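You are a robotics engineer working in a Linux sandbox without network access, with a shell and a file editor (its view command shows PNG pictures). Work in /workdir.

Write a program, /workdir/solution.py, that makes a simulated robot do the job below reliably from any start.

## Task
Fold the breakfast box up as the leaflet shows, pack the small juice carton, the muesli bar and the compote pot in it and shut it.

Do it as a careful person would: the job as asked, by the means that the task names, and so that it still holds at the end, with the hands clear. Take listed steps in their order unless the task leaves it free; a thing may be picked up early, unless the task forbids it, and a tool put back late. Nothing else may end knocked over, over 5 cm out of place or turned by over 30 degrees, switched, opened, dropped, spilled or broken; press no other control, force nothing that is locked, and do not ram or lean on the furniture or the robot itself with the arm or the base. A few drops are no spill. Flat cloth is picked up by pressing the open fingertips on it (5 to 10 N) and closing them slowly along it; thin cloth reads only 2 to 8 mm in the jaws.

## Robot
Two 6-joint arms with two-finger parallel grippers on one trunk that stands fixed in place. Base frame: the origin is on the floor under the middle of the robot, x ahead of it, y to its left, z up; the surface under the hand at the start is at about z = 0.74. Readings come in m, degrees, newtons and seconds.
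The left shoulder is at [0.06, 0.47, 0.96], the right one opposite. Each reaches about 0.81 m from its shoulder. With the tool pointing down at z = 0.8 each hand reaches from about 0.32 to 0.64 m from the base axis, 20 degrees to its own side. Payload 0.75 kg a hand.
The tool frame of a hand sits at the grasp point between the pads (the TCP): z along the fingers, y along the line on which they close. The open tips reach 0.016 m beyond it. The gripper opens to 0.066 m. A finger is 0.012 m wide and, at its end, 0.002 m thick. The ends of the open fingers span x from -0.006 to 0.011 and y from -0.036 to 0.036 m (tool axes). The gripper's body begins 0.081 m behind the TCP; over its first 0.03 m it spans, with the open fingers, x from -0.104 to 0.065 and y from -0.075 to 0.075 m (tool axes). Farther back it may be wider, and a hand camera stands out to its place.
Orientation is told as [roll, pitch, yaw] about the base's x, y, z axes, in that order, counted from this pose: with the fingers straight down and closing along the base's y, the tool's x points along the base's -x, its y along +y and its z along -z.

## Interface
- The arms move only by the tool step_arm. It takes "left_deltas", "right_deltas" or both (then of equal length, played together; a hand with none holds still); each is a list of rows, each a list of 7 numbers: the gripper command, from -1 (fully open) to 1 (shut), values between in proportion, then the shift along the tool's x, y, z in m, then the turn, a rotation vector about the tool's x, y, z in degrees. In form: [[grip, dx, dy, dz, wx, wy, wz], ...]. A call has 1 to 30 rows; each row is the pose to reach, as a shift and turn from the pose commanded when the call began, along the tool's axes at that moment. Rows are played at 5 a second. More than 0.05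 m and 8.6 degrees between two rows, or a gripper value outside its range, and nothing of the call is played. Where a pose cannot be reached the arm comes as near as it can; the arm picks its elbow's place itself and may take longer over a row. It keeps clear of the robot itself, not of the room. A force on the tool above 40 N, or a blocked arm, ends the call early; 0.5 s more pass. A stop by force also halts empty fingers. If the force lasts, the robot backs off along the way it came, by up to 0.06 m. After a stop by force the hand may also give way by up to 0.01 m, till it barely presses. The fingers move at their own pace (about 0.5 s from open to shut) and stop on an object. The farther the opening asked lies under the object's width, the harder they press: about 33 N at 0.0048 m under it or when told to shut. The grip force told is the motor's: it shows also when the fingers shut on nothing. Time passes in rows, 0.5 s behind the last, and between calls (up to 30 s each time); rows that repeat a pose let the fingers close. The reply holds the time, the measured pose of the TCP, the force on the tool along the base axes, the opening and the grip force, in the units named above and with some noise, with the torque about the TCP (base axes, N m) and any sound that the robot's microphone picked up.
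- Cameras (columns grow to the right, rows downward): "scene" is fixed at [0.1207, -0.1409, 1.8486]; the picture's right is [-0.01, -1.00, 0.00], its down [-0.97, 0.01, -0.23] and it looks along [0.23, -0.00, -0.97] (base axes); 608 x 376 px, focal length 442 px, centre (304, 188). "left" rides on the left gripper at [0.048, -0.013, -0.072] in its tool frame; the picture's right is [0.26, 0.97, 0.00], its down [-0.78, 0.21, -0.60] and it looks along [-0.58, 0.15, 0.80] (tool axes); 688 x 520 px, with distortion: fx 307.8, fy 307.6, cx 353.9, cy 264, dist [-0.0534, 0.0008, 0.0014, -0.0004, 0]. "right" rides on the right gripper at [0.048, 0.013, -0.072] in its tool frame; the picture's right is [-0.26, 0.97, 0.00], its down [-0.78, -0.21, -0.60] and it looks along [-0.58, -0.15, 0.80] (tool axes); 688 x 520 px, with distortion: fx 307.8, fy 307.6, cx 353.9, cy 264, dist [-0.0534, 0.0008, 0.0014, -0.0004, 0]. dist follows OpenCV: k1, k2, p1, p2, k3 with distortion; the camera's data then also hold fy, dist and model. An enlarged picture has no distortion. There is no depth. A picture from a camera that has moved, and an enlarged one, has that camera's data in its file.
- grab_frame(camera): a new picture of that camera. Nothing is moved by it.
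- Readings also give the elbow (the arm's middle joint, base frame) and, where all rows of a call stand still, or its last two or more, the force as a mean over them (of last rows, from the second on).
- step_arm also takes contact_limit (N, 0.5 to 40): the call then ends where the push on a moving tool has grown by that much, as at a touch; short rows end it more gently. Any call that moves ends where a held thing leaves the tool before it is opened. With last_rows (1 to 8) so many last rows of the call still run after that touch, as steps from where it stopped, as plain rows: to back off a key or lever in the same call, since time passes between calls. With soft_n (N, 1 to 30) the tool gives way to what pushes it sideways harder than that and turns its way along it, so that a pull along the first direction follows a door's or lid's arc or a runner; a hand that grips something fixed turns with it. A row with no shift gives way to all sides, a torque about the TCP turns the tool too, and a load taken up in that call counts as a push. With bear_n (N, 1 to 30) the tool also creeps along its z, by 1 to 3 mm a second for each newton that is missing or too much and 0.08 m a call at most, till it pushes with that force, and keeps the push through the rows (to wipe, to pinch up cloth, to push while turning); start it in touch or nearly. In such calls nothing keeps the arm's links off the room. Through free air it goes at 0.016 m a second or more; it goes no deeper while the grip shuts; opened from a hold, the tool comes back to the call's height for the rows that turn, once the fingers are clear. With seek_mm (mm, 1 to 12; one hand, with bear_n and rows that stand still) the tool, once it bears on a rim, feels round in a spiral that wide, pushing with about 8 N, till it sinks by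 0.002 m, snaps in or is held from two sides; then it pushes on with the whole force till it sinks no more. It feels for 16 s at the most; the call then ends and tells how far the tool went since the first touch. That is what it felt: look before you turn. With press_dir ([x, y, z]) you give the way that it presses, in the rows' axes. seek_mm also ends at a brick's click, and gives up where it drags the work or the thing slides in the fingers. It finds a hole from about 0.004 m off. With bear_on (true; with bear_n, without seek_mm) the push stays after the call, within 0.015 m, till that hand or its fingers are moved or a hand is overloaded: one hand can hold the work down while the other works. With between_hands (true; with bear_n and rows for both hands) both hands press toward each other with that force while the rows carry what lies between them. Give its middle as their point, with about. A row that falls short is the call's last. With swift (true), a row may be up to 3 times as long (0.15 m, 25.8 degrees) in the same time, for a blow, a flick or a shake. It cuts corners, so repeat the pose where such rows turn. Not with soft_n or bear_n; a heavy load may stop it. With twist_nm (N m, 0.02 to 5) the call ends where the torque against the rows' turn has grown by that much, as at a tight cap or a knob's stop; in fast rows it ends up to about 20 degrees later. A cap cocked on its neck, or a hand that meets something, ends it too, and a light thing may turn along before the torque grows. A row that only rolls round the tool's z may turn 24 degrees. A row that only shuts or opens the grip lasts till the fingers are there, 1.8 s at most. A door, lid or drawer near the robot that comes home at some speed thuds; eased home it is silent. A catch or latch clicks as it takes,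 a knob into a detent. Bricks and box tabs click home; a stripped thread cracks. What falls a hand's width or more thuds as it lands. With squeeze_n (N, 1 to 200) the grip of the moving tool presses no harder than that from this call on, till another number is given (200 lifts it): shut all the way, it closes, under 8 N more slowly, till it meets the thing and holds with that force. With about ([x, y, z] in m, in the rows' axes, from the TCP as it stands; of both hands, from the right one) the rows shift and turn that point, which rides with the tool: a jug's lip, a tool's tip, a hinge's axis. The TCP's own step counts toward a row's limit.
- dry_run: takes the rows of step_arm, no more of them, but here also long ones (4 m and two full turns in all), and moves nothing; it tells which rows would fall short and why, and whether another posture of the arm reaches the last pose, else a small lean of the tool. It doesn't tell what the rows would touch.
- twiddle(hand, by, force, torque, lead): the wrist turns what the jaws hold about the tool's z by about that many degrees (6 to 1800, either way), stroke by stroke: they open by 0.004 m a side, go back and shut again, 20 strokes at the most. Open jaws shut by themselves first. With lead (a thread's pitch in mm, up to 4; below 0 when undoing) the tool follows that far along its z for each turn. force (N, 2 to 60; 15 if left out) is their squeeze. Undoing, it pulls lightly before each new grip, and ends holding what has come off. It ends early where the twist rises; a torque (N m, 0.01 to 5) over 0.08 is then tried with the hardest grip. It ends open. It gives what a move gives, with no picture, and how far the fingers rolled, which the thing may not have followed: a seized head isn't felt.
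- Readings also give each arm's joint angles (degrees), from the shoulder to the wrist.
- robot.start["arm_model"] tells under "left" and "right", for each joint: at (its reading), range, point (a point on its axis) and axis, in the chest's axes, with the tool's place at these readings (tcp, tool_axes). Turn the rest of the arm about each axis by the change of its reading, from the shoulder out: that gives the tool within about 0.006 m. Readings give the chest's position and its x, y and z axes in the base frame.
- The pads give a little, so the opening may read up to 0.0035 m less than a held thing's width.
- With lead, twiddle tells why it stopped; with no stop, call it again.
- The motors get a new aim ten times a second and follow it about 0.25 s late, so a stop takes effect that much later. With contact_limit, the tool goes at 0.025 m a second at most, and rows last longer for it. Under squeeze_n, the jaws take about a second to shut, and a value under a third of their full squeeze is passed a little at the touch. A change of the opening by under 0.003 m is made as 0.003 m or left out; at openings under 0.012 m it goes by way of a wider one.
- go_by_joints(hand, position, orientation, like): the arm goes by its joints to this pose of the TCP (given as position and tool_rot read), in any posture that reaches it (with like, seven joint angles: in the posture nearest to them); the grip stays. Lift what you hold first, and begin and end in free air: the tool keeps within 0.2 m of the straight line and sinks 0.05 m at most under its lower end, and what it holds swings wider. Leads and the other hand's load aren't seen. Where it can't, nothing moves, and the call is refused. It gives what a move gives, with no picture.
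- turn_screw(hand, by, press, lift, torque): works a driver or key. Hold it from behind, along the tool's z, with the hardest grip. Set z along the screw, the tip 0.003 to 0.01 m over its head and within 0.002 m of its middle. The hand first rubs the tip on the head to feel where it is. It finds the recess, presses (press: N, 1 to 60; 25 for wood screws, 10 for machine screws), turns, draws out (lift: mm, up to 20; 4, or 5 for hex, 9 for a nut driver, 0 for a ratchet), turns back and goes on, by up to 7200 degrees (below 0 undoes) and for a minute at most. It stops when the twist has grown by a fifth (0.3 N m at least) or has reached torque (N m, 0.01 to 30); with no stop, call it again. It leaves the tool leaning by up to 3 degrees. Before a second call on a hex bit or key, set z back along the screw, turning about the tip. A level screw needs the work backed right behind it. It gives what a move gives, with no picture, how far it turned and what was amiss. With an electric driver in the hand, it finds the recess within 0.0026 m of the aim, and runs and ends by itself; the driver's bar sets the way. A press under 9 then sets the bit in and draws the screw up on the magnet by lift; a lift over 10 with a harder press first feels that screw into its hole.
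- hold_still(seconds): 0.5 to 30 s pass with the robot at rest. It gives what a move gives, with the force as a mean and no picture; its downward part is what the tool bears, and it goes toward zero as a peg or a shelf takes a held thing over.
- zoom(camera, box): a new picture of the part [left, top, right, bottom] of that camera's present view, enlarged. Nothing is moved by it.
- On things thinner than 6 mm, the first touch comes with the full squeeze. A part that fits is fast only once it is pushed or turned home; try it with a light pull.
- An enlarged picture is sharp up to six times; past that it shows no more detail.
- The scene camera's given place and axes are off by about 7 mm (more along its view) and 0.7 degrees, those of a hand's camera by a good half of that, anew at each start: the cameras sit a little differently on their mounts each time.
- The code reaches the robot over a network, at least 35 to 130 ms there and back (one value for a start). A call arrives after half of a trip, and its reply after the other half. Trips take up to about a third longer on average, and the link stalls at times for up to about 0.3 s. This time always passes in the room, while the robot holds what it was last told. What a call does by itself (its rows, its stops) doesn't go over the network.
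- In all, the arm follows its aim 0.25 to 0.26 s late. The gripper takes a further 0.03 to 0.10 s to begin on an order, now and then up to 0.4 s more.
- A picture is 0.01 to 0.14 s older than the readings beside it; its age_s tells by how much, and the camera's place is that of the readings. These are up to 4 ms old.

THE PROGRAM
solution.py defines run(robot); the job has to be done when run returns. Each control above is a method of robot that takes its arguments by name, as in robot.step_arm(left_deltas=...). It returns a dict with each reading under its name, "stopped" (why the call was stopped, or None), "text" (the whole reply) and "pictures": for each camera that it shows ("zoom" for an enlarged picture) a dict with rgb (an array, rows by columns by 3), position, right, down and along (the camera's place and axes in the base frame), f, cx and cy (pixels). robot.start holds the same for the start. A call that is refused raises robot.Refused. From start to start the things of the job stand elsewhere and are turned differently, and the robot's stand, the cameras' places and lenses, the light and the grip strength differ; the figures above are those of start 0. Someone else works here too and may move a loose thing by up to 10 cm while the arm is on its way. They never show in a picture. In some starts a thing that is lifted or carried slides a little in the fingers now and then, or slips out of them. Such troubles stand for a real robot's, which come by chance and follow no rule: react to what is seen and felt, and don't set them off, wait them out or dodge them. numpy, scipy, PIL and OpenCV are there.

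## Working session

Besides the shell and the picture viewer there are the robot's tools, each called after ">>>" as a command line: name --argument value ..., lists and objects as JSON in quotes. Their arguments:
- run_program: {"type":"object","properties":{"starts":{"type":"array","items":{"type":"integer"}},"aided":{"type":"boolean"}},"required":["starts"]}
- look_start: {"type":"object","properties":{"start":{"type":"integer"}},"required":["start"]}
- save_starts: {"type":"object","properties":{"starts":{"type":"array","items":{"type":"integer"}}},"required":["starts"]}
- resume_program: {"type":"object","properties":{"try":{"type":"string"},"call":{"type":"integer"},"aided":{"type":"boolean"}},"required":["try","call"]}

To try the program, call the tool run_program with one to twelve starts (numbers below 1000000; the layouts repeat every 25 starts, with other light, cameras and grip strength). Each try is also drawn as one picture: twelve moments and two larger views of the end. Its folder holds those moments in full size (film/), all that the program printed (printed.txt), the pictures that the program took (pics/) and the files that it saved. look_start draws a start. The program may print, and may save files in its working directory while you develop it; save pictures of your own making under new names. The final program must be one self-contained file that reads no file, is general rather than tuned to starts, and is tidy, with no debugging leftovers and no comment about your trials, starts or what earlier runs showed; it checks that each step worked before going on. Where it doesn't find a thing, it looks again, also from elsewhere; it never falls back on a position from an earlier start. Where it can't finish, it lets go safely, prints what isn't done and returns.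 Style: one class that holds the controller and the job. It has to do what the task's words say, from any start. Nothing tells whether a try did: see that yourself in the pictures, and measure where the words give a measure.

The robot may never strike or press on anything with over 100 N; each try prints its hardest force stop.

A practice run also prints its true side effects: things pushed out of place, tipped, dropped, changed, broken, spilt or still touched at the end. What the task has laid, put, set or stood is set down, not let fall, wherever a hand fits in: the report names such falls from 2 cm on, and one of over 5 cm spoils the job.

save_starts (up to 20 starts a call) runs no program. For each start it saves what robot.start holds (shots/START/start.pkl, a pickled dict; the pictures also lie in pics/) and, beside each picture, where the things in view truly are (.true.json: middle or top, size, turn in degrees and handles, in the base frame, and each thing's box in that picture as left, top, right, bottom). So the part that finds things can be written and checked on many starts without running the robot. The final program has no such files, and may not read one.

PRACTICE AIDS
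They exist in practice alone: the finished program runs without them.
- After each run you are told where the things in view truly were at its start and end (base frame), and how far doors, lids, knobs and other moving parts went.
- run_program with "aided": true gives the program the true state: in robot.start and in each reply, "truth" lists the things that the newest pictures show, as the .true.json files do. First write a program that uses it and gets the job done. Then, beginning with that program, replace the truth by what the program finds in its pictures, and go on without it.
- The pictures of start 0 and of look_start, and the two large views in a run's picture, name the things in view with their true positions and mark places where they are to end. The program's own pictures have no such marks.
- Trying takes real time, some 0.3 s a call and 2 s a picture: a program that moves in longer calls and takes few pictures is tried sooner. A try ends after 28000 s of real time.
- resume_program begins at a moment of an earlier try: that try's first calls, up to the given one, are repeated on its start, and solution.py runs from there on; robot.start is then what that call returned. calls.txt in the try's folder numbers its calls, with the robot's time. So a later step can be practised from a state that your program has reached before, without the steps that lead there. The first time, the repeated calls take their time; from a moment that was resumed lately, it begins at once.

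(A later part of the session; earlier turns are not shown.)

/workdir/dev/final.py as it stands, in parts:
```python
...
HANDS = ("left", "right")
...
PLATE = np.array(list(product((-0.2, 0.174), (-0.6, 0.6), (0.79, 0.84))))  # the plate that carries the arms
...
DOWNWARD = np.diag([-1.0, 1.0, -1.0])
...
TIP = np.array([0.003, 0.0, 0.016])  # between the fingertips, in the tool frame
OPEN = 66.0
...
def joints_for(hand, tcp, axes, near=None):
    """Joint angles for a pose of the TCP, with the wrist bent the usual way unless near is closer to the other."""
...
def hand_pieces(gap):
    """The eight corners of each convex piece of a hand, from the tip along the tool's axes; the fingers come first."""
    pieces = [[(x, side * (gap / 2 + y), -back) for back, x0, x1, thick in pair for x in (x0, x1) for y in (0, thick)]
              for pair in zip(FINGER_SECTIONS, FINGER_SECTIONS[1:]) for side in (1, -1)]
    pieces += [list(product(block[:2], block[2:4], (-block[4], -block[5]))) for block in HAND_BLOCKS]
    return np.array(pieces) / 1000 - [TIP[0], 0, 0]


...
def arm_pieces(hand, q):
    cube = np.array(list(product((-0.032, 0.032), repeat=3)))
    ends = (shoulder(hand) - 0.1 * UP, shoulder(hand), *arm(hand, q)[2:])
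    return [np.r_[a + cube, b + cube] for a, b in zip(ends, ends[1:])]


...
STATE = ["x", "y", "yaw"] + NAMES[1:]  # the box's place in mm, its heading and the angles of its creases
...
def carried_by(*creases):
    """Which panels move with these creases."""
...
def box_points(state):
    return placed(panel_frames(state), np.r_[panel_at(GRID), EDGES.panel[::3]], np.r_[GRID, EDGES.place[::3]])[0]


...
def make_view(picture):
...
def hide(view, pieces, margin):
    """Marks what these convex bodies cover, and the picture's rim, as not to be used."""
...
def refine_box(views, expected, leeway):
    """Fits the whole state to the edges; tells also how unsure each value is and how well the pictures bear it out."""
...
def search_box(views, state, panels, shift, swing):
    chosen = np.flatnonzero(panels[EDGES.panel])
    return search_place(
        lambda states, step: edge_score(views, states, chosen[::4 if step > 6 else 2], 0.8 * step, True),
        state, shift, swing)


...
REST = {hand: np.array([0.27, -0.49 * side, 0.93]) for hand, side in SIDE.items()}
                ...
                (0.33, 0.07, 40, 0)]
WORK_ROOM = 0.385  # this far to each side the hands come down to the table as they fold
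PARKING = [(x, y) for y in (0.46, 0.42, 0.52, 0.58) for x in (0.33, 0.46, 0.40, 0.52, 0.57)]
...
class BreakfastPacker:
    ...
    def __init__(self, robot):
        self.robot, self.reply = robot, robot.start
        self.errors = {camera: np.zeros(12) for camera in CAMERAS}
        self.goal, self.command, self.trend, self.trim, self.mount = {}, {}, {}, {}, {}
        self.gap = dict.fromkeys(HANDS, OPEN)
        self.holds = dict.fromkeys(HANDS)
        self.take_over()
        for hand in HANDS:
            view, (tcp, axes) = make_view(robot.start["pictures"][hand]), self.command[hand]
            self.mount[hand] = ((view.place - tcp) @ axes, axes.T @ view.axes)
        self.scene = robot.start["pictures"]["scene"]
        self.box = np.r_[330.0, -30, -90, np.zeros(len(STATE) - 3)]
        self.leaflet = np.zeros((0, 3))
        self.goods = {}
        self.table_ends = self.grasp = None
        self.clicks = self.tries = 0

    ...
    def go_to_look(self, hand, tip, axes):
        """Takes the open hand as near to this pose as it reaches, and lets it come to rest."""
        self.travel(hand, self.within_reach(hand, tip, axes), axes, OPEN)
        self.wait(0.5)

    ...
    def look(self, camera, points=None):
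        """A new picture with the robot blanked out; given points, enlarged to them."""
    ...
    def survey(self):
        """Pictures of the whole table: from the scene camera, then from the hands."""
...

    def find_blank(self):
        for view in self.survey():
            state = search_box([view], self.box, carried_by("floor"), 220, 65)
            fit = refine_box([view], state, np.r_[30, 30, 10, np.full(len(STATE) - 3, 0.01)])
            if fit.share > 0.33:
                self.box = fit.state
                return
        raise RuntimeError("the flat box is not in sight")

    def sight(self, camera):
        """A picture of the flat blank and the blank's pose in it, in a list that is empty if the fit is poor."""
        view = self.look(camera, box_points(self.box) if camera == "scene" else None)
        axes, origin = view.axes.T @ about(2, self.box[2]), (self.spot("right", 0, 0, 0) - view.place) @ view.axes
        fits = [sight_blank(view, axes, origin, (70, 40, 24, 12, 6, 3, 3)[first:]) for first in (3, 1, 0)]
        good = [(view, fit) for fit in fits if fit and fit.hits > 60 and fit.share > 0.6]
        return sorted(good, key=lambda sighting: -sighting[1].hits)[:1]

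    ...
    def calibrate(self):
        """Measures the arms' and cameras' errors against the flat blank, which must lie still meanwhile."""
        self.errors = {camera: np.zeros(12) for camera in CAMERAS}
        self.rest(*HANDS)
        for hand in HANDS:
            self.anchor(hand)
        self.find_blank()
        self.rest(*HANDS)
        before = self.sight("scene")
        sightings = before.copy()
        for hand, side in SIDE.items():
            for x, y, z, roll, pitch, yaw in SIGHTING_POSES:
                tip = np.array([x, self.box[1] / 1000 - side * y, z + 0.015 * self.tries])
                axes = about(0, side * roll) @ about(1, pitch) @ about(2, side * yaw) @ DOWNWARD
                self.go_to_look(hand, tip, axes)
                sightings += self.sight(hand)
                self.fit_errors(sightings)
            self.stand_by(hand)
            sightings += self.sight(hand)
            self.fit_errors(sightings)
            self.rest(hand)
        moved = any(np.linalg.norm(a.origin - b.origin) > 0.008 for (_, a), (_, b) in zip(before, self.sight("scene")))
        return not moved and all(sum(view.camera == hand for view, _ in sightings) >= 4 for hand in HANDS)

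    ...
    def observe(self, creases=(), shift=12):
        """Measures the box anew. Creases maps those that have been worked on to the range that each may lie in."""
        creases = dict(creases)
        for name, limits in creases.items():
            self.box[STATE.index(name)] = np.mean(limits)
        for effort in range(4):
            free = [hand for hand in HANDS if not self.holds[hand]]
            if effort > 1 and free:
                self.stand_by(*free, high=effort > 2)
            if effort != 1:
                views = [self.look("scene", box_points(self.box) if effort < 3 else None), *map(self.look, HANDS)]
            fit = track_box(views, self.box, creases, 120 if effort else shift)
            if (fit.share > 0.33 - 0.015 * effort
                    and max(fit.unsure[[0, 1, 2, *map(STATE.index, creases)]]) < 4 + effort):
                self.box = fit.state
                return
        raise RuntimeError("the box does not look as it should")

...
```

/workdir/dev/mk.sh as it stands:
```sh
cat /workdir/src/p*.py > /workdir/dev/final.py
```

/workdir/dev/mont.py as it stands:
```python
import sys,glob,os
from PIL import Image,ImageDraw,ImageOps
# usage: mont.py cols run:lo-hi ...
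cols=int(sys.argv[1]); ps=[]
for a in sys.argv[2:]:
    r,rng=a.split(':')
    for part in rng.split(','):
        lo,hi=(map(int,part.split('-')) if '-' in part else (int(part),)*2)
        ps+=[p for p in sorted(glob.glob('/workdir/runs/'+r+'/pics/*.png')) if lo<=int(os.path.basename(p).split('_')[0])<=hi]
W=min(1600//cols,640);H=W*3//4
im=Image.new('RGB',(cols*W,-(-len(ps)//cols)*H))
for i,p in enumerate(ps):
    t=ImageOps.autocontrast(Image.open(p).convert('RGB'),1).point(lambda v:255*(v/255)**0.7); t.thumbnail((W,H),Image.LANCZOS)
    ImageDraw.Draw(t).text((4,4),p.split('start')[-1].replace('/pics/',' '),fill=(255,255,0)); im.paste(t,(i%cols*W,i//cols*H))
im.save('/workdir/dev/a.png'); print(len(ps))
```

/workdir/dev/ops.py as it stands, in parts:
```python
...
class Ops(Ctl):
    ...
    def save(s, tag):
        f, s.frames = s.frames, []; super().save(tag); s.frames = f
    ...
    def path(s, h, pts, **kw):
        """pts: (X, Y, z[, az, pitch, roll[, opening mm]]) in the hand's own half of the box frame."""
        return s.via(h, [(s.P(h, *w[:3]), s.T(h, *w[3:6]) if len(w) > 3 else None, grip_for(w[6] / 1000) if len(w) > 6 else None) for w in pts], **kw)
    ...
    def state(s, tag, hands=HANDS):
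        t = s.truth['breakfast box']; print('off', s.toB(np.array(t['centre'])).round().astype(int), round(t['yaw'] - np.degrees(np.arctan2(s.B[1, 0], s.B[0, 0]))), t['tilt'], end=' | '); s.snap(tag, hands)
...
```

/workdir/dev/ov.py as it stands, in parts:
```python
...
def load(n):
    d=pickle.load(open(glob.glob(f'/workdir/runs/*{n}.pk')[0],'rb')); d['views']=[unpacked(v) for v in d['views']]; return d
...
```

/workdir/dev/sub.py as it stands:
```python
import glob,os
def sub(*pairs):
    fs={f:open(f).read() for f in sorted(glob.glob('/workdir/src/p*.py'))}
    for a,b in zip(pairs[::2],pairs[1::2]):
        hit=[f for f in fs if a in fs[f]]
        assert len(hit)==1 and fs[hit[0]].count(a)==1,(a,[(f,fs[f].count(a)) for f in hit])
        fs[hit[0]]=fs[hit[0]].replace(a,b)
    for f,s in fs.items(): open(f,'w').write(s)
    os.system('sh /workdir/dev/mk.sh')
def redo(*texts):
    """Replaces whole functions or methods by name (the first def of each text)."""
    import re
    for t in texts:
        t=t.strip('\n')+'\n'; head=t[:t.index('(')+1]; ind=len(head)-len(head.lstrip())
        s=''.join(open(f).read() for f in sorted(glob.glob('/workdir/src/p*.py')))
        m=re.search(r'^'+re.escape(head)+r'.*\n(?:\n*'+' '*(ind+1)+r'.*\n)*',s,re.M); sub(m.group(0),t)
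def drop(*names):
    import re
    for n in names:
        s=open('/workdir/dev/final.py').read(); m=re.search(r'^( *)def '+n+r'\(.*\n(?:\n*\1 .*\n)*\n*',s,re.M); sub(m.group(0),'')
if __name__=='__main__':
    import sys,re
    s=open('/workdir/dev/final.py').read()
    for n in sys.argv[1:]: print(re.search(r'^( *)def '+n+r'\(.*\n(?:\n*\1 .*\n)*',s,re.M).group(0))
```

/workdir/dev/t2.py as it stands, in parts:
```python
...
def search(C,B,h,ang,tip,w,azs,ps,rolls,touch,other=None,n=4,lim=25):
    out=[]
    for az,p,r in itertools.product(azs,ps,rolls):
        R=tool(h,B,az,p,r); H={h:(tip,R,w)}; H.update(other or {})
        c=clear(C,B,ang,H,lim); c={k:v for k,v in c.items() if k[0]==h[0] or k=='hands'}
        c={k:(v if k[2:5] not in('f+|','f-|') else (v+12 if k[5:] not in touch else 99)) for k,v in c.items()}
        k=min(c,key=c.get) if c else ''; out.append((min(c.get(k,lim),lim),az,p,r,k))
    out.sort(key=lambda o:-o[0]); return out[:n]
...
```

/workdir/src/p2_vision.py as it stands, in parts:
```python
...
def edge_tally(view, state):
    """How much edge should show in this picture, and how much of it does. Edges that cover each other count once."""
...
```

```bash
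cd /workdir && f(){ grep -E '^(O|#|X)' runs/082_start$1/log.txt | sed -E 's/^O ([0-9]+) .* share/O\1/; s/ call.*//; s/ \?.*//'; }; f 205 | tr '\n' ';' ; echo; echo; f 222 | tr '\n' ';' | sed 's/.*#10 /#10 /'; echo; echo; grep -E '^(O|#|X)' runs/082_start211/log.txt | tail -11 | sed -E 's/ (L|R)(fe|be|outer|ridge|inner)[0-9-]+//g'; echo; grep -E '^(O|#|X)' runs/082_start217/log.txt | sed -n '/^#15/,/^#16/p' | sed -E 's/ (L|R)(fe|be|outer|ridge|inner)[0-9-]+//g';  grep -E '^(O|#|X)' runs/082_start222/log.txt | sed -n '/^#15/,/^#16/p' | sed -E 's/ (L|R)(fe|be|outer|ridge|inner)[0-9-]+//g'; python dev/sub.py edge_tally edge_support nearest_edges; cat dev/ov.py | head -30 | cut -c1-220
```

```text
#0 calibrate  try 0;#1 find_table  try 0;#2 look_around  try 0;#3 clear_goods  try 0;O20 0.27 u0.6 err (0,0,0);O21 0.20 u1.3 err (125,-124,-30) BAD x+125 y-124 yaw-30;O22 0.47 u0.2 err (-6,4,-1) BAD x-6 y+4;#4 align_blank  try 0;O30 0.28 u2.1 err (-4,7,3) BAD x-4 y+7 yaw+3;O31 0.13 u2.1 err (-34,99,2) BAD x-34 y+99;O32 0.48 u0.2 err (-6,4,-1) BAD x-6 y+4;O33 0.45 u0.3 err (-4,4,-1) BAD x-4 y+4;#5 fold_wall back try 0;O34 0.48 u1.4 err (-6,5,-1) BAD x-6 y+5;O35 0.35 u0.3 err (-5,4,-1) BAD x-5 y+4;O36 0.45 u0.9 err (-5,4,-1) BAD x-5 y+4;#6 fold_wall front try 0;O37 0.48 u1.0 err (-5,6,-1) BAD x-5 y+6;O38 0.44 u0.4 err (-6,5,-1) BAD x-6 y+5;O39 0.44 u1.0 err (-5,6,-1) BAD x-5 y+6;#7 fold_ear left back try 0;O40 0.26 u0.4 err (-5,3,-1) BAD x-5;O41 0.25 u0.4 err (-5,3,-1) BAD x-5;O42 0.26 u0.4 err (-5,3,-1) BAD x-5;O43 0.33 u0.3 err (-6,4,-1) BAD x-6 y+4;O44 0.27 u0.8 err (-4,3,-1) BAD x-4 back+37 Lbe-89;O45 0.27 u0.8 err (-4,3,-1) BAD x-4 back+37 Lbe-89;O46 0.28 u0.8 err (-5,3,-1) BAD x-5 back+37 Lbe-89;O47 0.31 u1.5 err (-5,5,-1) BAD x-5 y+5;#8 fold_ear left front try 0;O48 0.26 u1.6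 err (-1,3,1);O49 0.23 u1.9 err (6,25,-2) BAD x+6 y+25 front-10 Lfe-7;O50 0.23 u2.4 err (5,25,-1) BAD x+5 y+25 front-10 Lfe-69;O51 0.32 u1.8 err (-6,5,-1) BAD x-6 y+5;#9 erect_back left try 0;O52 0.26 u0.9 err (-6,3,-1) BAD x-6 lid-8;O53 0.27 u0.9 err (-4,3,0) BAD x-4 lid-7;O54 0.26 u0.8 err (-4,4,-1) BAD x-4 y+4 lid-7;O55 0.33 u0.7 err (-6,4,-1) BAD x-6 y+4;#10 fold_side left try 0;O56 0.23 u0.5 err (-3,6,2) BAD y+6 back+18;O57 0.25 u0.5 err (-4,6,1) BAD x-4 y+6 back+18;O58 0.24 u0.5 err (-4,5,1) BAD x-4 y+5 back+18;O59 0.26 u0.5 err (-4,5,0) BAD x-4 y+5;X RuntimeError the box does not look as it should ['fold_side:1588', 'observe:1144'];#10 fold_side left try 1;O60 0.29 u4.2 err (-5,2,-1) BAD x-5;O61 0.29 u4.2 err (-5,2,-1) BAD x-5;O62 0.41 u4.7 err (-6,5,-1) BAD x-6 y+5 Linner-30;O63 0.41 u0.4 err (-5,4,-1) BAD x-5 y+4;#11 fold_ear right back try 0;O64 0.34 u0.5 err (-6,6,-1) BAD x-6 y+6;O65 0.36 u1.6 err (-3,6,-2) BAD y+6;#12 fold_ear right front try 0;O66 0.39 u1.7 err (-4,5,-1) BAD x-4 y+5;#13 erect_back right try 0;#14 fold_side right try 0;O67 0.26 u0.6 err (2,3,-5) BAD yaw-5 back+15;O68 0.30 u0.6 err (0,4,-4) BAD y+4 yaw-4 back+13;O69 0.40 u0.5 err (-6,5,-1) BAD x-6 y+5;#15 bend_flaps  try 0;O70 0.39 u0.5 err (-5,5,-1) BAD x-5 y+5;O71 0.24 u0.3 err (-6,3,-2) BAD x-6;O72 0.21 u0.3 err (1,22,3) BAD y+22 yaw+3;O73 0.26 u0.3 err (-4,3,-1) BAD x-4;O74 0.32 u0.3 err (-6,5,-2) BAD x-6 y+5;O75 0.40 u1.6 err (-6,5,0) BAD x-6 y+5;O76 0.51 u2.1 err (-6,5,-1) BAD x-6 y+5;#16 place_box  try 0;#17 pack bar try 0;O79 0.52 u0.4 err (-6,6,-1) BAD x-6 y+6;#18 pack juice try 0;O84 0.37 u0.4 err (-5,4,-1) BAD x-5 y+4;#19 pack pot try 0;O89 0.37 u0.4 err (-6,5,-1) BAD x-6 y+5;#20 square_wings  try 0;O92 0.49 u1.9 err (-7,5,-1) BAD x-7 y+5;#21 shut  try 0;O93 0.50 u0.7 err (-6,6,-1)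 BAD x-6 y+6;O94 0.49 u0.7 err (-6,5,-1) BAD x-6 y+5;O95 0.49 u0.9 err (-5,6,-1) BAD x-5 y+6;O96 0.42 u0.5 err (-6,5,-1) BAD x-6 y+5;

#10 fold_side left try 0;O32 0.50 u0.5 err (-3,4,0) BAD y+4;#11 fold_ear right back try 0;O33 0.41 u0.4 err (-3,2,0);O34 0.26 u0.3 err (-3,2,-1);O35 0.26 u0.3 err (-3,2,-1);O36 0.27 u0.3 err (0,-1,-3) BAD yaw-3;O37 0.35 u0.4 err (-4,-1,-1) BAD x-4;O38 0.30 u1.8 err (2,-3,-3) BAD yaw-3;O39 0.32 u1.6 err (0,-1,-2);#12 fold_ear right front try 0;O40 0.34 u1.6 err (0,-1,-1);#13 erect_back right try 0;#14 fold_side right try 0;O41 0.33 u0.5 err (-4,-1,-1) BAD x-4;#15 bend_flaps  try 0;O42 0.47 u0.4 err (-3,2,-1);O43 0.39 u0.4 err (-1,2,0);O44 0.24 u1.0 err (-2,5,0) BAD y+5 tuck-12;O45 0.25 u1.0 err (-1,6,0) BAD y+6 tuck-14;O46 0.18 u0.9 err (-2,7,0) BAD y+7 lid-10 tuck+15;O47 0.23 u1.5 err (-2,6,0) BAD y+6 lid-8;X RuntimeError the box does not look as it should ['bend_flaps:1664', 'bend_tuck:1630', 'observe:1144'];#15 bend_flaps  try 1;O48 0.48 u1.5 err (-4,1,0) BAD x-4;O49 0.48 u0.4 err (-3,2,-1);O50 0.50 u2.0 err (-1,1,0);#15 bend_flaps  try 2;O51 0.51 u1.9 err (-2,1,0);O52 0.49 u0.4 err (-4,2,-1) BAD x-4;O53 0.50 u2.1 err (-2,0,0);#16 place_box  try 0;#17 pack bar try 0;O56 0.55 u0.4 err (-2,1,0);#18 pack juice try 0;O61 0.51 u0.4 err (-3,1,0);#19 pack pot try 0;O66 0.50 u0.4 err (-3,2,0);#20 square_wings  try 0;O69 0.49 u1.9 err (-4,0,0) BAD x-4;#21 shut  try 0;O70 0.49 u0.7 err (-3,1,0);O71 0.44 u0.6 err (-2,1,-1);O72 0.31 u1.0 err (-2,2,-1);O73 0.31 u1.0 err (-2,2,-1);O74 0.31 u2.0 err (-3,3,0);O75 0.46 u0.5 err (-2,1,-1);

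#20 square_wings  try 0 call 586 t 927
O 62 (359,-14,-89) front91 back91 lid-35 tuck62 Lwing90 Rwing89 share 0.47 u1.8 err (0,-2,-1) ?lid
#21 shut  try 0 call 600 t 963
O 63 (359,-14,-89) front91 back90 lid-35 tuck61 Lwing90 Rwing89 share 0.48 u0.8 err (0,-1,-1) ?lid
O 64 (359,-14,-89) front90 back91 lid40 tuck62 Lwing90 Rwing89 share 0.49 u0.7 err (0,-2,-1)
O 65 (358,-14,-89) front90 back91 lid40 tuck62 Lwing90 Rwing89 share 0.43 u0.9 err (2,-1,-1)
O 66 (350,-14,-90) front90 back91 lid51 tuck58 Lwing90 Rwing89 share 0.41 u0.6 err (1,-1,-1) BAD tuck+30
#21 shut  try 1 call 639 t 1025
O 67 (350,-14,-90) front92 back91 lid51 tuck58 Lwing90 Rwing89 share 0.35 u0.8 err (2,0,-1) BAD tuck+30
O 68 (349,-13,-90) front91 back91 lid51 tuck58 Lwing90 Rwing89 share 0.42 u1.0 err (2,-2,-1)
O 69 (347,-14,-90) front89 back91 lid91 tuck89 Lwing90 Rwing89 share 0.43 u0.5 err (1,-1,-1)

#15 bend_flaps  try 0 call 404 t 631
O 42 (395,5,-90) front89 back90 share 0.44 u0.5 err (3,-2,0) ?front
O 43 (355,-17,-90) front90 back89 share 0.43 u0.3 err (1,-1,1)
O 44 (348,-17,-92) front90 back90 lid-31 tuck63 share 0.34 u0.9 err (0,-2,1)
O 45 (349,-10,-92) front92 back90 lid-34 tuck63 Rwing102 share 0.44 u1.9 err (1,-1,0) ?lid ?tuck
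#15 bend_flaps  try 1 call 461 t 727
O 46 (349,-10,-92) front91 back90 lid-34 tuck64 Rwing102 share 0.38 u4.5 err (0,-1,0) BAD Lwing+88 ?lid ?tuck
O 47 (349,-10,-92) front91 back89 lid-33 tuck64 Rwing102 share 0.43 u2.0 err (0,-1,0) ?lid ?tuck
O 48 (355,-17,-90) front90 back90 lid-33 tuck63 Rwing102 share 0.51 u0.3 err (1,-1,0)
O 49 (352,-20,-90) front91 back90 lid-38 tuck62 Lwing103 Rwing103 share 0.48 u1.9 err (2,-1,1) ?lid ?tuck
#16 place_box  try 0 call 505 t 804
#15 bend_flaps  try 0 call 403 t 661
O 42 (395,-2,-89) front91 back91 share 0.47 u0.4 err (-3,2,-1) ?front
O 43 (362,-22,-89) front90 back91 share 0.39 u0.4 err (-1,2,0)
O 44 (352,-19,-92) front90 back90 lid-32 tuck62 share 0.24 u1.0 err (-2,5,0) BAD y+5 tuck-12
O 45 (352,-19,-92) front90 back90 lid-32 tuck62 share 0.25 u1.0 err (-1,6,0) BAD y+6 tuck-14
O 46 (352,-19,-92) front90 back90 lid-31 tuck62 share 0.18 u0.9 err (-2,7,0) BAD y+7 lid-10 tuck+15
O 47 (352,-19,-92) front90 back90 lid-31 tuck62 share 0.23 u1.5 err (-2,6,0) BAD y+6 lid-8
X RuntimeError the box does not look as it should ['bend_flaps:1664', 'bend_tuck:1630', 'observe:1144']
#15 bend_flaps  try 1 call 452 t 743
O 48 (352,-18,-92) front91 back90 lid-30 tuck62 share 0.48 u1.5 err (-4,1,0) BAD x-4 ?lid
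O 49 (360,-21,-89) front90 back90 lid-31 tuck59 share 0.48 u0.4 err (-3,2,-1)
O 50 (344,-19,-78) front90 back90 lid-30 tuck61 Lwing9 Rwing102 share 0.50 u2.0 err (-1,1,0)
#15 bend_flaps  try 2 call 497 t 818
O 51 (344,-19,-78) front90 back90 lid-30 tuck59 Lwing9 Rwing102 share 0.51 u1.9 err (-2,1,0) ?lid ?tuck
O 52 (360,-22,-89) front90 back90 lid-30 tuck59 Lwing11 Rwing102 share 0.49 u0.4 err (-4,2,-1) BAD x-4
O 53 (359,-21,-89) front91 back92 lid-35 tuck61 Lwing103 Rwing103 share 0.50 u2.1 err (-2,0,0)
#16 place_box  try 0 call 542 t 896
def edge_tally(view, state):
    """How much edge should show in this picture, and how much of it does. Edges that cover each other count once."""
    frames = panel_frames(state)
    (at,), along, weight = shown_edges(view, state[None], frames)
    heading, apart = unit(along), at[:, None] - at
    covering = ((np.abs((apart * heading[:, ::-1] * [1, -1]).sum(2)) < 3.5) & (np.abs(heading @ heading.T) > 0.94)
                & (np.abs((apart * heading).sum(2)) <= 2.5 * np.linalg.norm(along, axis=1)))
    weight = weight / covering.sum(1)
    return weight.sum(), weight @ edge_support(view, at, along, 2 / np.linalg.norm(frames[1][0, 0] - view.place * 1000))

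def edge_support(view, at, along, slack):
    """How far the picture bears out edges at these pixels in these directions, within slack (radians)."""
    maps = edge_maps(view, min((3, 5, 9, 15, 25), key=lambda reach: abs(reach - 2 * slack * view.focal[0])))
    direction = np.round(angle_of(along[..., 0], along[..., 1]) * DIRECTIONS / 180).astype(int) % DIRECTIONS
    column, row = (np.clip(at[..., k] + 0.5, 0, maps.shape[2 - k] - 1).astype(int) for k in (0, 1))
    return maps[direction, row, column]

def nearest_edges(view, at, normal, reach, signed=False):
    """Offsets (pixels) along the normals to the edges next to these pixels, and whether there is one."""
    steps = np.arange(-reach - 1, reach + 1.01, 0.5)
    line = at[:, None] + steps[:, None] * normal[:, None]
    beside = (normal[:, ::-1] * [-1.4, 1.4])[:, None]
    slope = -2 * np.gradient(sum(sample(view.gray, line + k * beside) for k in range(-2, 3)) / 5, axis=1)
    slope = (slope if signed else np.abs(slope)) * is_free(view, line)
    before, here, after = slope[:, :-2], slope[:, 1:-1], slope[:, 2:]
    merit = np.minimum(here, 0.05 + 0.15 * here) * np.exp(-0.5 * (steps[1:-1] / reach) ** 2)
    merit[(here < before) | (here < after) | (here < 2.5 * view.grain)] = 0
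    best = np.arange(len(at)), merit.argmax(1)
    curve = np.minimum(before[best] - 2 * here[best] + after[best], -1e-9)
    return steps[best[1] + 1] + 0.25 * np.clip((before[best] - after[best]) / curve, -1, 1), merit[best] > 0

"""ov.py run_start/obsNNN [truth|result|redo] -> dev/a.png overlay"""
import sys,pickle,glob; sys.path.insert(0,'/workdir/dev')
from wrap import *
def overlay(views,state,scale=0.8,name='/workdir/dev/a.png'):
    ims=[]; fr=panel_frames(state); every=np.arange(len(EDGES.panel))
    for v in views:
        im=(255*(v.rgb/255)**0.7).astype(np.uint8); im[v.free==0]=im[v.free==0]*0.6
        pts,at,al=edge_pixels(v,fr,every); w=edge_weights(v,state[None],fr,every,pts,al)[0]
        for p in at[0][w>0.35]:
            if np.abs(p).max()<3000: cv2.circle(im,tuple(int(round(x)) for x in p),1,(0,255,255),-1)
        ims.append(cv2.resize(im,None,fx=scale*520/im.shape[0],fy=scale*520/im.shape[0],interpolation=cv2.INTER_AREA))
    cv2.imwrite(name,np.hstack(ims)[...,::-1])
def load(n):
    d=pickle.load(open(glob.glob(f'/workdir/runs/*{n}.pk')[0],'rb')); d['views']=[unpacked(v) for v in d['views']]; return d
if __name__=='__main__':
    d=load(sys.argv[1]); m=sys.argv[2]
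    r=track_box(d['views'],d['state'],*d['args'],**d['kw']) if m=='redo' else d['result']
    st=d['truth'] if m=='truth' else r.state
    print(d['args'],text(st),r.share); overlay(d['views'],st,*map(float,sys.argv[3:]))
```

```bash
cd /workdir/dev && grep -n -i -E "^(C|E|calib|sight|fit)" ../runs/082_start205/log.txt | tail -2 | cut -c1-330; python ov.py 082_start205/obs040 result 0.7 | cut -c1-150; cp a.png /tmp/a1.png; python ov.py 082_start222/obs044 result 0.7 | cut -c1-150; python -c "
from PIL import Image
a,b=Image.open('/tmp/a1.png'),Image.open('a.png'); im=Image.new('RGB',(max(a.width,b.width),a.height+b.height)); im.paste(a,(0,0)); im.paste(b,(0,a.height)); im.save('a.png')"; python - <<'EOF'
from ov import *
for n in ('205/obs022','205/obs040','205/obs056','205/obs076','222/obs034','222/obs044','222/obs048'):
    d=load('082_start'+n); print(n,[(v.camera,np.round(edge_tally(v,d['result'].state)).tolist()) for v in d['views']])
EOF
```

```text
35:c 14 ('right', 268, 1.0) [295.7  31.2 -89.6]
535:END 22 shut  (356,-13,-91) front89 back91 lid91 tuck89 Lfe89 Lbe85 Lwing94 Louter90 Lridge89 Linner91 Rfe91 Rbe90 Rwing92 Router90 Rridge92 Rinner88 t 1078 real 3066
({}, 20) (388,-2,-90) front91 back82 Lfe-6 Lbe-6 0.2569866329438881
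({'lid': (-44, -22), 'tuck': (0, 76)}, 20) (350,-14,-93) front91 back91 lid-34 tuck49 Lfe88 Lbe86 Louter91 Lridge90 Linner90 Rfe87 Rbe92 Router90 Rrid
205/obs022 [('scene', [9.0, 2.0]), ('left', [417.0, 198.0]), ('right', [444.0, 213.0])]
205/obs040 [('scene', [259.0, 10.0]), ('left', [216.0, 104.0]), ('right', [61.0, 26.0])]
205/obs056 [('scene', [169.0, 22.0]), ('left', [153.0, 58.0]), ('right', [67.0, 11.0])]
205/obs076 [('scene', [5.0, 0.0]), ('left', [334.0, 169.0]), ('right', [338.0, 179.0])]
222/obs034 [('scene', [143.0, 5.0]), ('left', [47.0, 18.0]), ('right', [238.0, 92.0])]
222/obs044 [('scene', [179.0, 21.0]), ('left', [64.0, 27.0]), ('right', [244.0, 73.0])]
222/obs048 [('scene', [0.0, 0.0]), ('left', [319.0, 163.0]), ('right', [302.0, 140.0])]
```

View /workdir/dev/a.png

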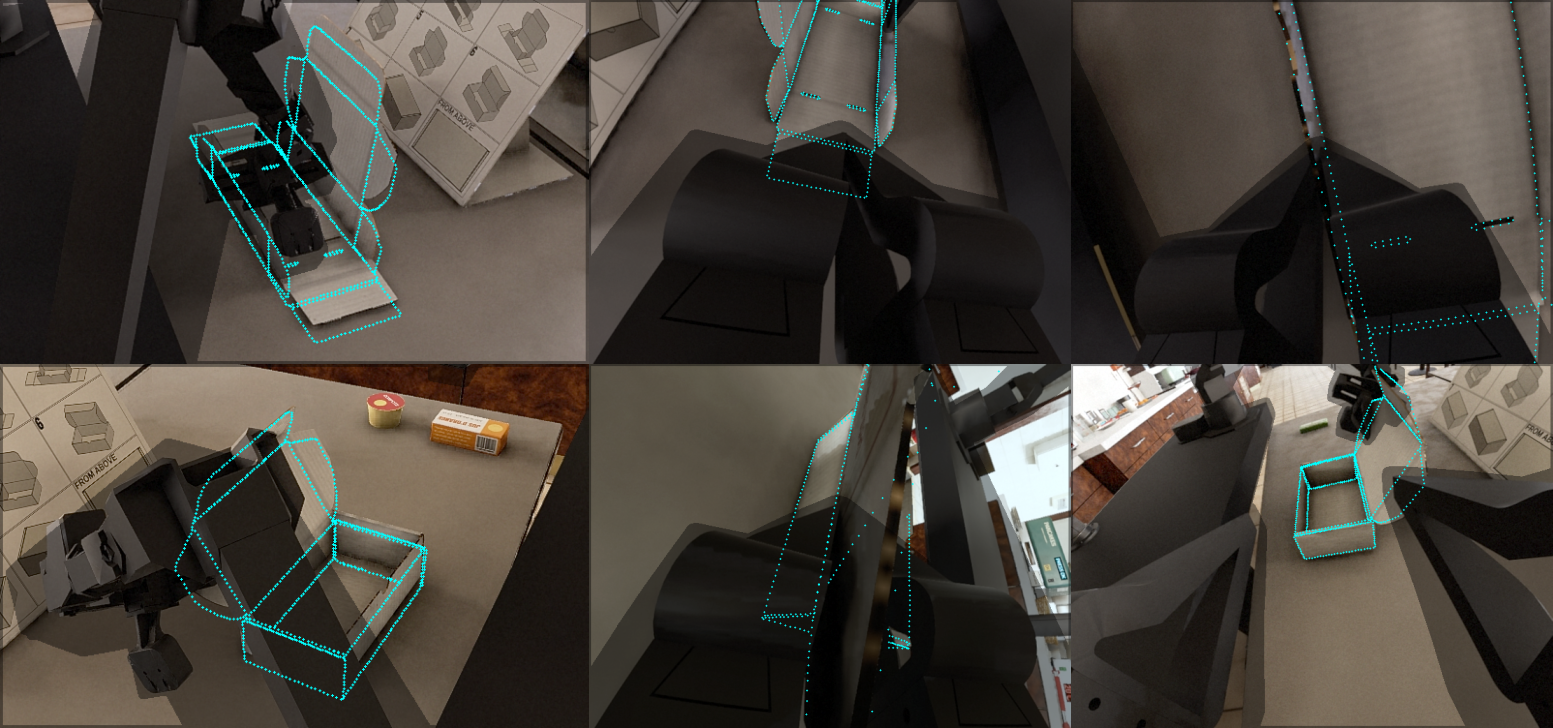

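```bash
cd /workdir/dev; sed -n 70,71p wrap.py | cut -c1-250; for r in ../runs/079* ../runs/080* ../runs/082*; do echo -n "${r: -3}:$(grep '^c ' $r/log.txt | head -1 | cut -d' ' -f2) "; done; echo; grep -E '^(c |#[01] )' ../runs/082_start211/log.txt | sed -n '1,2p;14,18p'; python sub.py sight_blank; cd ..; python dev/mont.py 4 081_start205:18,72 081_start222:30,83
```

```text
    def fit_errors(s,sightings):
        super().fit_errors(sightings); s.log('c',len(sightings),sightings and (sightings[-1][0].camera,sightings[-1][1].hits,round(sightings[-1][1].share,2)),s.box[:3].round(1))
100:2 101:2 102:2 103:2 105:2 106:2 107:2 108:2 109:2 111:2 112:2 120:2 104:2 106:2 110:2 113:2 115:2 116:2 117:2 118:2 121:2 123:2 125:2 130:2 204:2 205:1 206:2 210:2 211:0 212:2 213:2 215:2 217:2 220:2 221:2 222:1 
#0 calibrate  try 0 call 0 t 0
c 0 [] [ 318.9 -204.8  -86.3]
c 0 [] [ 318.9 -204.8  -86.3]
c 0 [] [ 318.9 -204.8  -86.3]
#0 calibrate  try 1 call 50 t 78
c 1 ('left', 199, 0.98) [367.5  17.2 -57.8]
c 2 ('left', 191, 0.96) [371.6  16.8 -57.3]
def sight_blank(view, axes, origin, reaches):
    """Fits the flat blank's axes and origin in the camera's frame, starting from these."""
    flat, along = (EDGES.place[EDGES.bare] + CARD * UP) / 1000, EDGES.along[EDGES.bare]
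    first_axes, first_origin = axes, origin
    for reach in reaches:
        points = flat @ axes.T + origin
        at = lens(view, points)
        normal = unit((lens(view, points + 1e-4 * along @ axes.T) - at)[:, ::-1] * [-1, 1])
        shown = is_free(view, at[None])[0]
        offset, found = nearest_edges(view, at, normal, reach, signed=True)
        points, at, normal, offset = (a[shown & found] for a in (points, at, normal, offset))
        if len(at) < 12:
            return None
        middle = points.mean(0)
        moves = list(np.eye(3)) + [np.cross(axis, points - middle) for axis in np.eye(3)]
        slopes = np.array([((lens(view, points + 1e-5 * move) - at) * normal).sum(1) / 1e-5 for move in moves]).T
        back = first_axes @ axes.T
        pull = np.r_[back @ (middle - origin) + first_origin - middle, np.radians(turn_of(back))]
        change, information = robust_step(slopes, offset, reach, np.repeat([0.03, 0.1], 3) ** -2, pull, 0.5)
        rotation = turn(np.degrees(change[3:]))
        axes, origin = rotation @ axes, rotation @ (origin - middle) + middle + change[:3]
    hits = (np.abs(offset - slopes @ change) < 1.2).sum()
    return SimpleNamespace(axes=axes, origin=origin, middle=middle, information=information, hits=hits,
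                           share=hits / shown.sum())

4
```

View /workdir/dev/a.png

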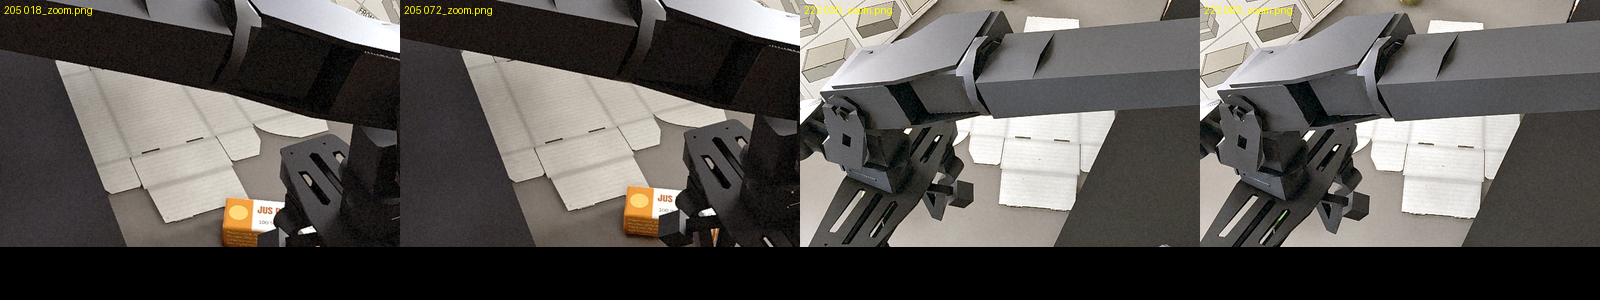

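```bash
cd /workdir/dev && cat > fb.py <<'EOF'
"""Re-runs the search for the flat blank on the first scene pictures of runs."""
import sys,glob,json,pickle,re; sys.path.insert(0,'/workdir/dev')
from final import *
from PIL import Image
for r in sorted(sum((glob.glob('/workdir/runs/'+a) for a in sys.argv[1:]),[])):
    c=[l for l in open(r+'/log.txt') if l[:2]=='c '][-1]; true=np.array(c[c.rindex('[')+1:c.rindex(']')].split(),float)
    out=[]
    for p in sorted(glob.glob(r+'/pics/00[1-9]_*.png')):
        if 'scene' not in p and 'zoom' not in p: continue
        j=json.load(open(p[:-3]+'json')); j=j.get('camera',j) if isinstance(j.get('camera'),dict) else j
        v=make_view(dict(j,rgb=np.array(Image.open(p).convert('RGB')))); hide(v,[PLATE],2)
        for h in HANDS:
            hide(v,[*(hand_pieces(OPEN)@DOWNWARD.T+REST[h]),*arm_pieces(h,joints_for(h,REST[h]-DOWNWARD@TIP,DOWNWARD))],2)
        st=search_box([v],np.r_[330.0,-30,-90,np.zeros(len(STATE)-3)],carried_by('floor'),220,65)
        f=refine_box([v],st,np.r_[30,30,10,np.full(len(STATE)-3,0.01)])
        out.append('%s%.2f/%d'%('+' if np.abs(f.state[:3]-true).max()<35 else 'FALSE',f.share,f.merit))
    print(r[-3:],*out,end='; ',flush=True)
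EOF
(OMP_NUM_THREADS=1 python fb.py '079*' '080_start10*' > /tmp/f1.txt 2>&1 &) ; OMP_NUM_THREADS=1 timeout 550 python fb.py '082*' '080_start1[1-3]*'; cat /tmp/f1.txt
```

```text
110 +0.67/212 +0.57/169; 113 FALSE0.13/-63 FALSE0.07/-107 FALSE0.08/-99; 115 +0.56/81 +0.57/91; 116 +0.54/125 +0.46/86; 117 +0.57/82 +0.46/59; 118 +0.63/148 +0.56/121; 121 +0.59/168 +0.56/164; 123 +0.58/132 +0.49/97; 125 +0.59/135 +0.46/82; 130 +0.65/82 +0.58/69; 204 +0.51/114 +0.36/38; 205 +0.21/-4 FALSE0.17/-8 +0.22/-2; 206 +0.59/66 +0.40/30; 210 +0.54/126 +0.32/14; 211 FALSE0.36/8 FALSE0.22/-6; 212 FALSE0.15/-73 +0.59/48 +0.52/38; 213 FALSE0.11/-95 FALSE0.09/-109 FALSE0.09/-108; 215 +0.58/144 +0.40/58; 217 +0.55/104 +0.53/104; 220 +0.47/99 +0.31/10; 221 +0.53/108 +0.44/71; 222 FALSE0.11/-62 FALSE0.10/-67 FALSE0.12/-56; 100 +0.37/14 +0.38/19; 101 +0.65/171 +0.58/144; 102 FALSE0.07/-105; 103 +0.48/91 +0.43/73; 105 FALSE0.18/-43; 106 FALSE0.29/1; 107 +0.64/193 +0.58/169; 108 +0.64/171 +0.55/134; 109 +0.57/101 +0.39/40; 111 +0.58/154 +0.57/162; 112 +0.54/70 +0.37/25; 120 +0.56/109 +0.39/43; 104 +0.63/48 +0.54/41; 106 FALSE0.28/0 +0.54/38 +0.53/38; 
```

```bash
cd /workdir/dev && cat > /tmp/e.py <<'EOF'
from sub import *
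redo('''
    def find_blank(self):
        """Searches the table for the flat blank until a picture shows it clearly; after trouble, more clearly."""
        fits = []
        for view in self.survey():
            state = search_box([view], SEARCH_MIDDLE, carried_by("floor"), 220, 65)
            fits.append(refine_box([view], state, np.r_[30, 30, 10, np.full(len(STATE) - 3, 0.01)]))
            if fits[-1].merit > 20 + 30 * self.tries:
                break
        best = max(fits, key=lambda fit: fit.merit)
        if best.merit < 0:
            raise RuntimeError("the flat box is not in sight")
        self.box = best.state
''')
sub('''        self.box = np.r_[330.0, -30, -90, np.zeros(len(STATE) - 3)]
''','''        self.scene_measured = False
        self.box = SEARCH_MIDDLE.copy()
''',
'''WORK_ROOM = 0.385''','''SEARCH_MIDDLE = np.r_[330.0, -30, -90, np.zeros(len(STATE) - 3)]  # the flat blank is sought all round this state
WORK_ROOM = 0.385''',
'''                self.go_to_look(hand, tip, axes)
                sightings += self.sight(hand)
''','''                self.go_to_look(hand, tip, axes)
                sightings += self.sight(hand)
                if sum(fit.hits for view, fit in sightings if view.camera == "scene") < 150:
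                    sightings += self.sight("scene")
''',
'''        moved = any(np.linalg''','''        self.scene_measured = any(view.camera == "scene" for view, _ in sightings)
        moved = any(np.linalg''',
'''        for effort in range(4):
            free =''','''        for effort, enough in enumerate((0.33, 0.39, 0.30, 0.285)):
            free =''',
'''                views = [self.look("scene", box_points(self.box) if effort < 3 else None), *map(self.look, HANDS)]
''','''                views = [self.look("scene", box_points(self.box) if effort < 3 else None)] if self.scene_measured else []
                views += map(self.look, HANDS)
''',
'''            if (fit.share > 0.33 - 0.015 * effort
                    and max(fit.unsure[[0, 1, 2, *map(STATE.index, creases)]]) < 4 + effort):
''','''            if fit.share > enough and max(fit.unsure[[0, 1, 2, *map(STATE.index, creases)]]) < 4 + effort:
''')
sub('''                views = [self.look("scene", box_points(self.box) if effort < 3 else None)] if self.scene_measured else []
                views += map(self.look, HANDS)
''','''                framed = box_points(self.box) if effort < 3 else None
                views = [self.look("scene", framed)] if self.scene_measured else []
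                views += map(self.look, HANDS)
''')
EOF
PYTHONPATH=. python /tmp/e.py; awk 'length>120{print FILENAME": "FNR": "length}' ../src/*.py; python sub.py search_place; python dry.py '[0,5]' 99 0.6 2>&1 | grep -E 'sim|False|Error' | cut -c1-100; echo
python - <<'EOF'
import glob,re
# shares at which the second (wide) look had been accepted in earlier runs
out=[]
for r in sorted(glob.glob('/workdir/runs/08[02]*')+glob.glob('/workdir/runs/079*')):
    L=[l for l in open(r+'/log.txt')]
    for a,b in zip(L,L[1:]):
        if a[:2]==b[:2]=='O ':
            s=lambda l:re.search(r'share (\S+) u(\S+)',l).groups()
            if 0.315<float(s(b)[0])<=0.39: out.append((r[-3:],s(a),s(b)))
print(out)
EOF
cp final.py final_083.py; cp final.py ../solution.py
```

```text
def search_place(score, state, shift, swing):
    """The place and heading within shift (mm) and swing of the state's that scores best, from coarse to fine."""
    step, seeds = min(max(shift / 6, 3.0), 14.0), [state]
    while True:
        moves = np.arange(-np.ceil(shift / step), np.ceil(shift / step) + 1) * step
        turns = np.arange(-np.ceil(swing / step * 3), np.ceil(swing / step * 3) + 1) * step / 3
        grid = np.zeros((len(moves) ** 2, len(state)))
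        grid[:, :2] = list(product(moves, moves))
        groups = [seed + grid + np.eye(len(state))[2] * angle for seed in seeds for angle in turns]
        if len(grid) < 200:
            groups = [np.vstack(groups[k:k + len(turns)]) for k in range(0, len(groups), len(turns))]
        scores = np.concatenate([score(group, step) for group in groups])
        states, seeds = np.vstack(groups), []
        if step <= 3:
            return states[scores.argmax()]
        for _ in range(10 if step > 8 else 3):
            seeds.append(states[scores.argmax()])
            scores[(np.abs(states - seeds[-1])[:, :3] * [1, 1, 3]).max(1) < 1.5 * step] = -np.inf
        shift, swing, step = step, step / 3, step / 2

0 sim 689s pics 134 cpu 12;   clear_goods True 56s {'bar0': (0.33, 0.46, 0, 0), 'juice1': (0.33, -0.
5 sim 702s pics 136 cpu 12; 

[('105', ('0.30', '0.3'), ('0.32', '0.4')), ('105', ('0.32', '0.6'), ('0.33', '0.5')), ('105', ('0.32', '0.5'), ('0.32', '0.5')), ('206', ('0.28', '0.4'), ('0.32', '0.4')), ('222', ('0.30', '1.8'), ('0.32', '1.6'))]
```

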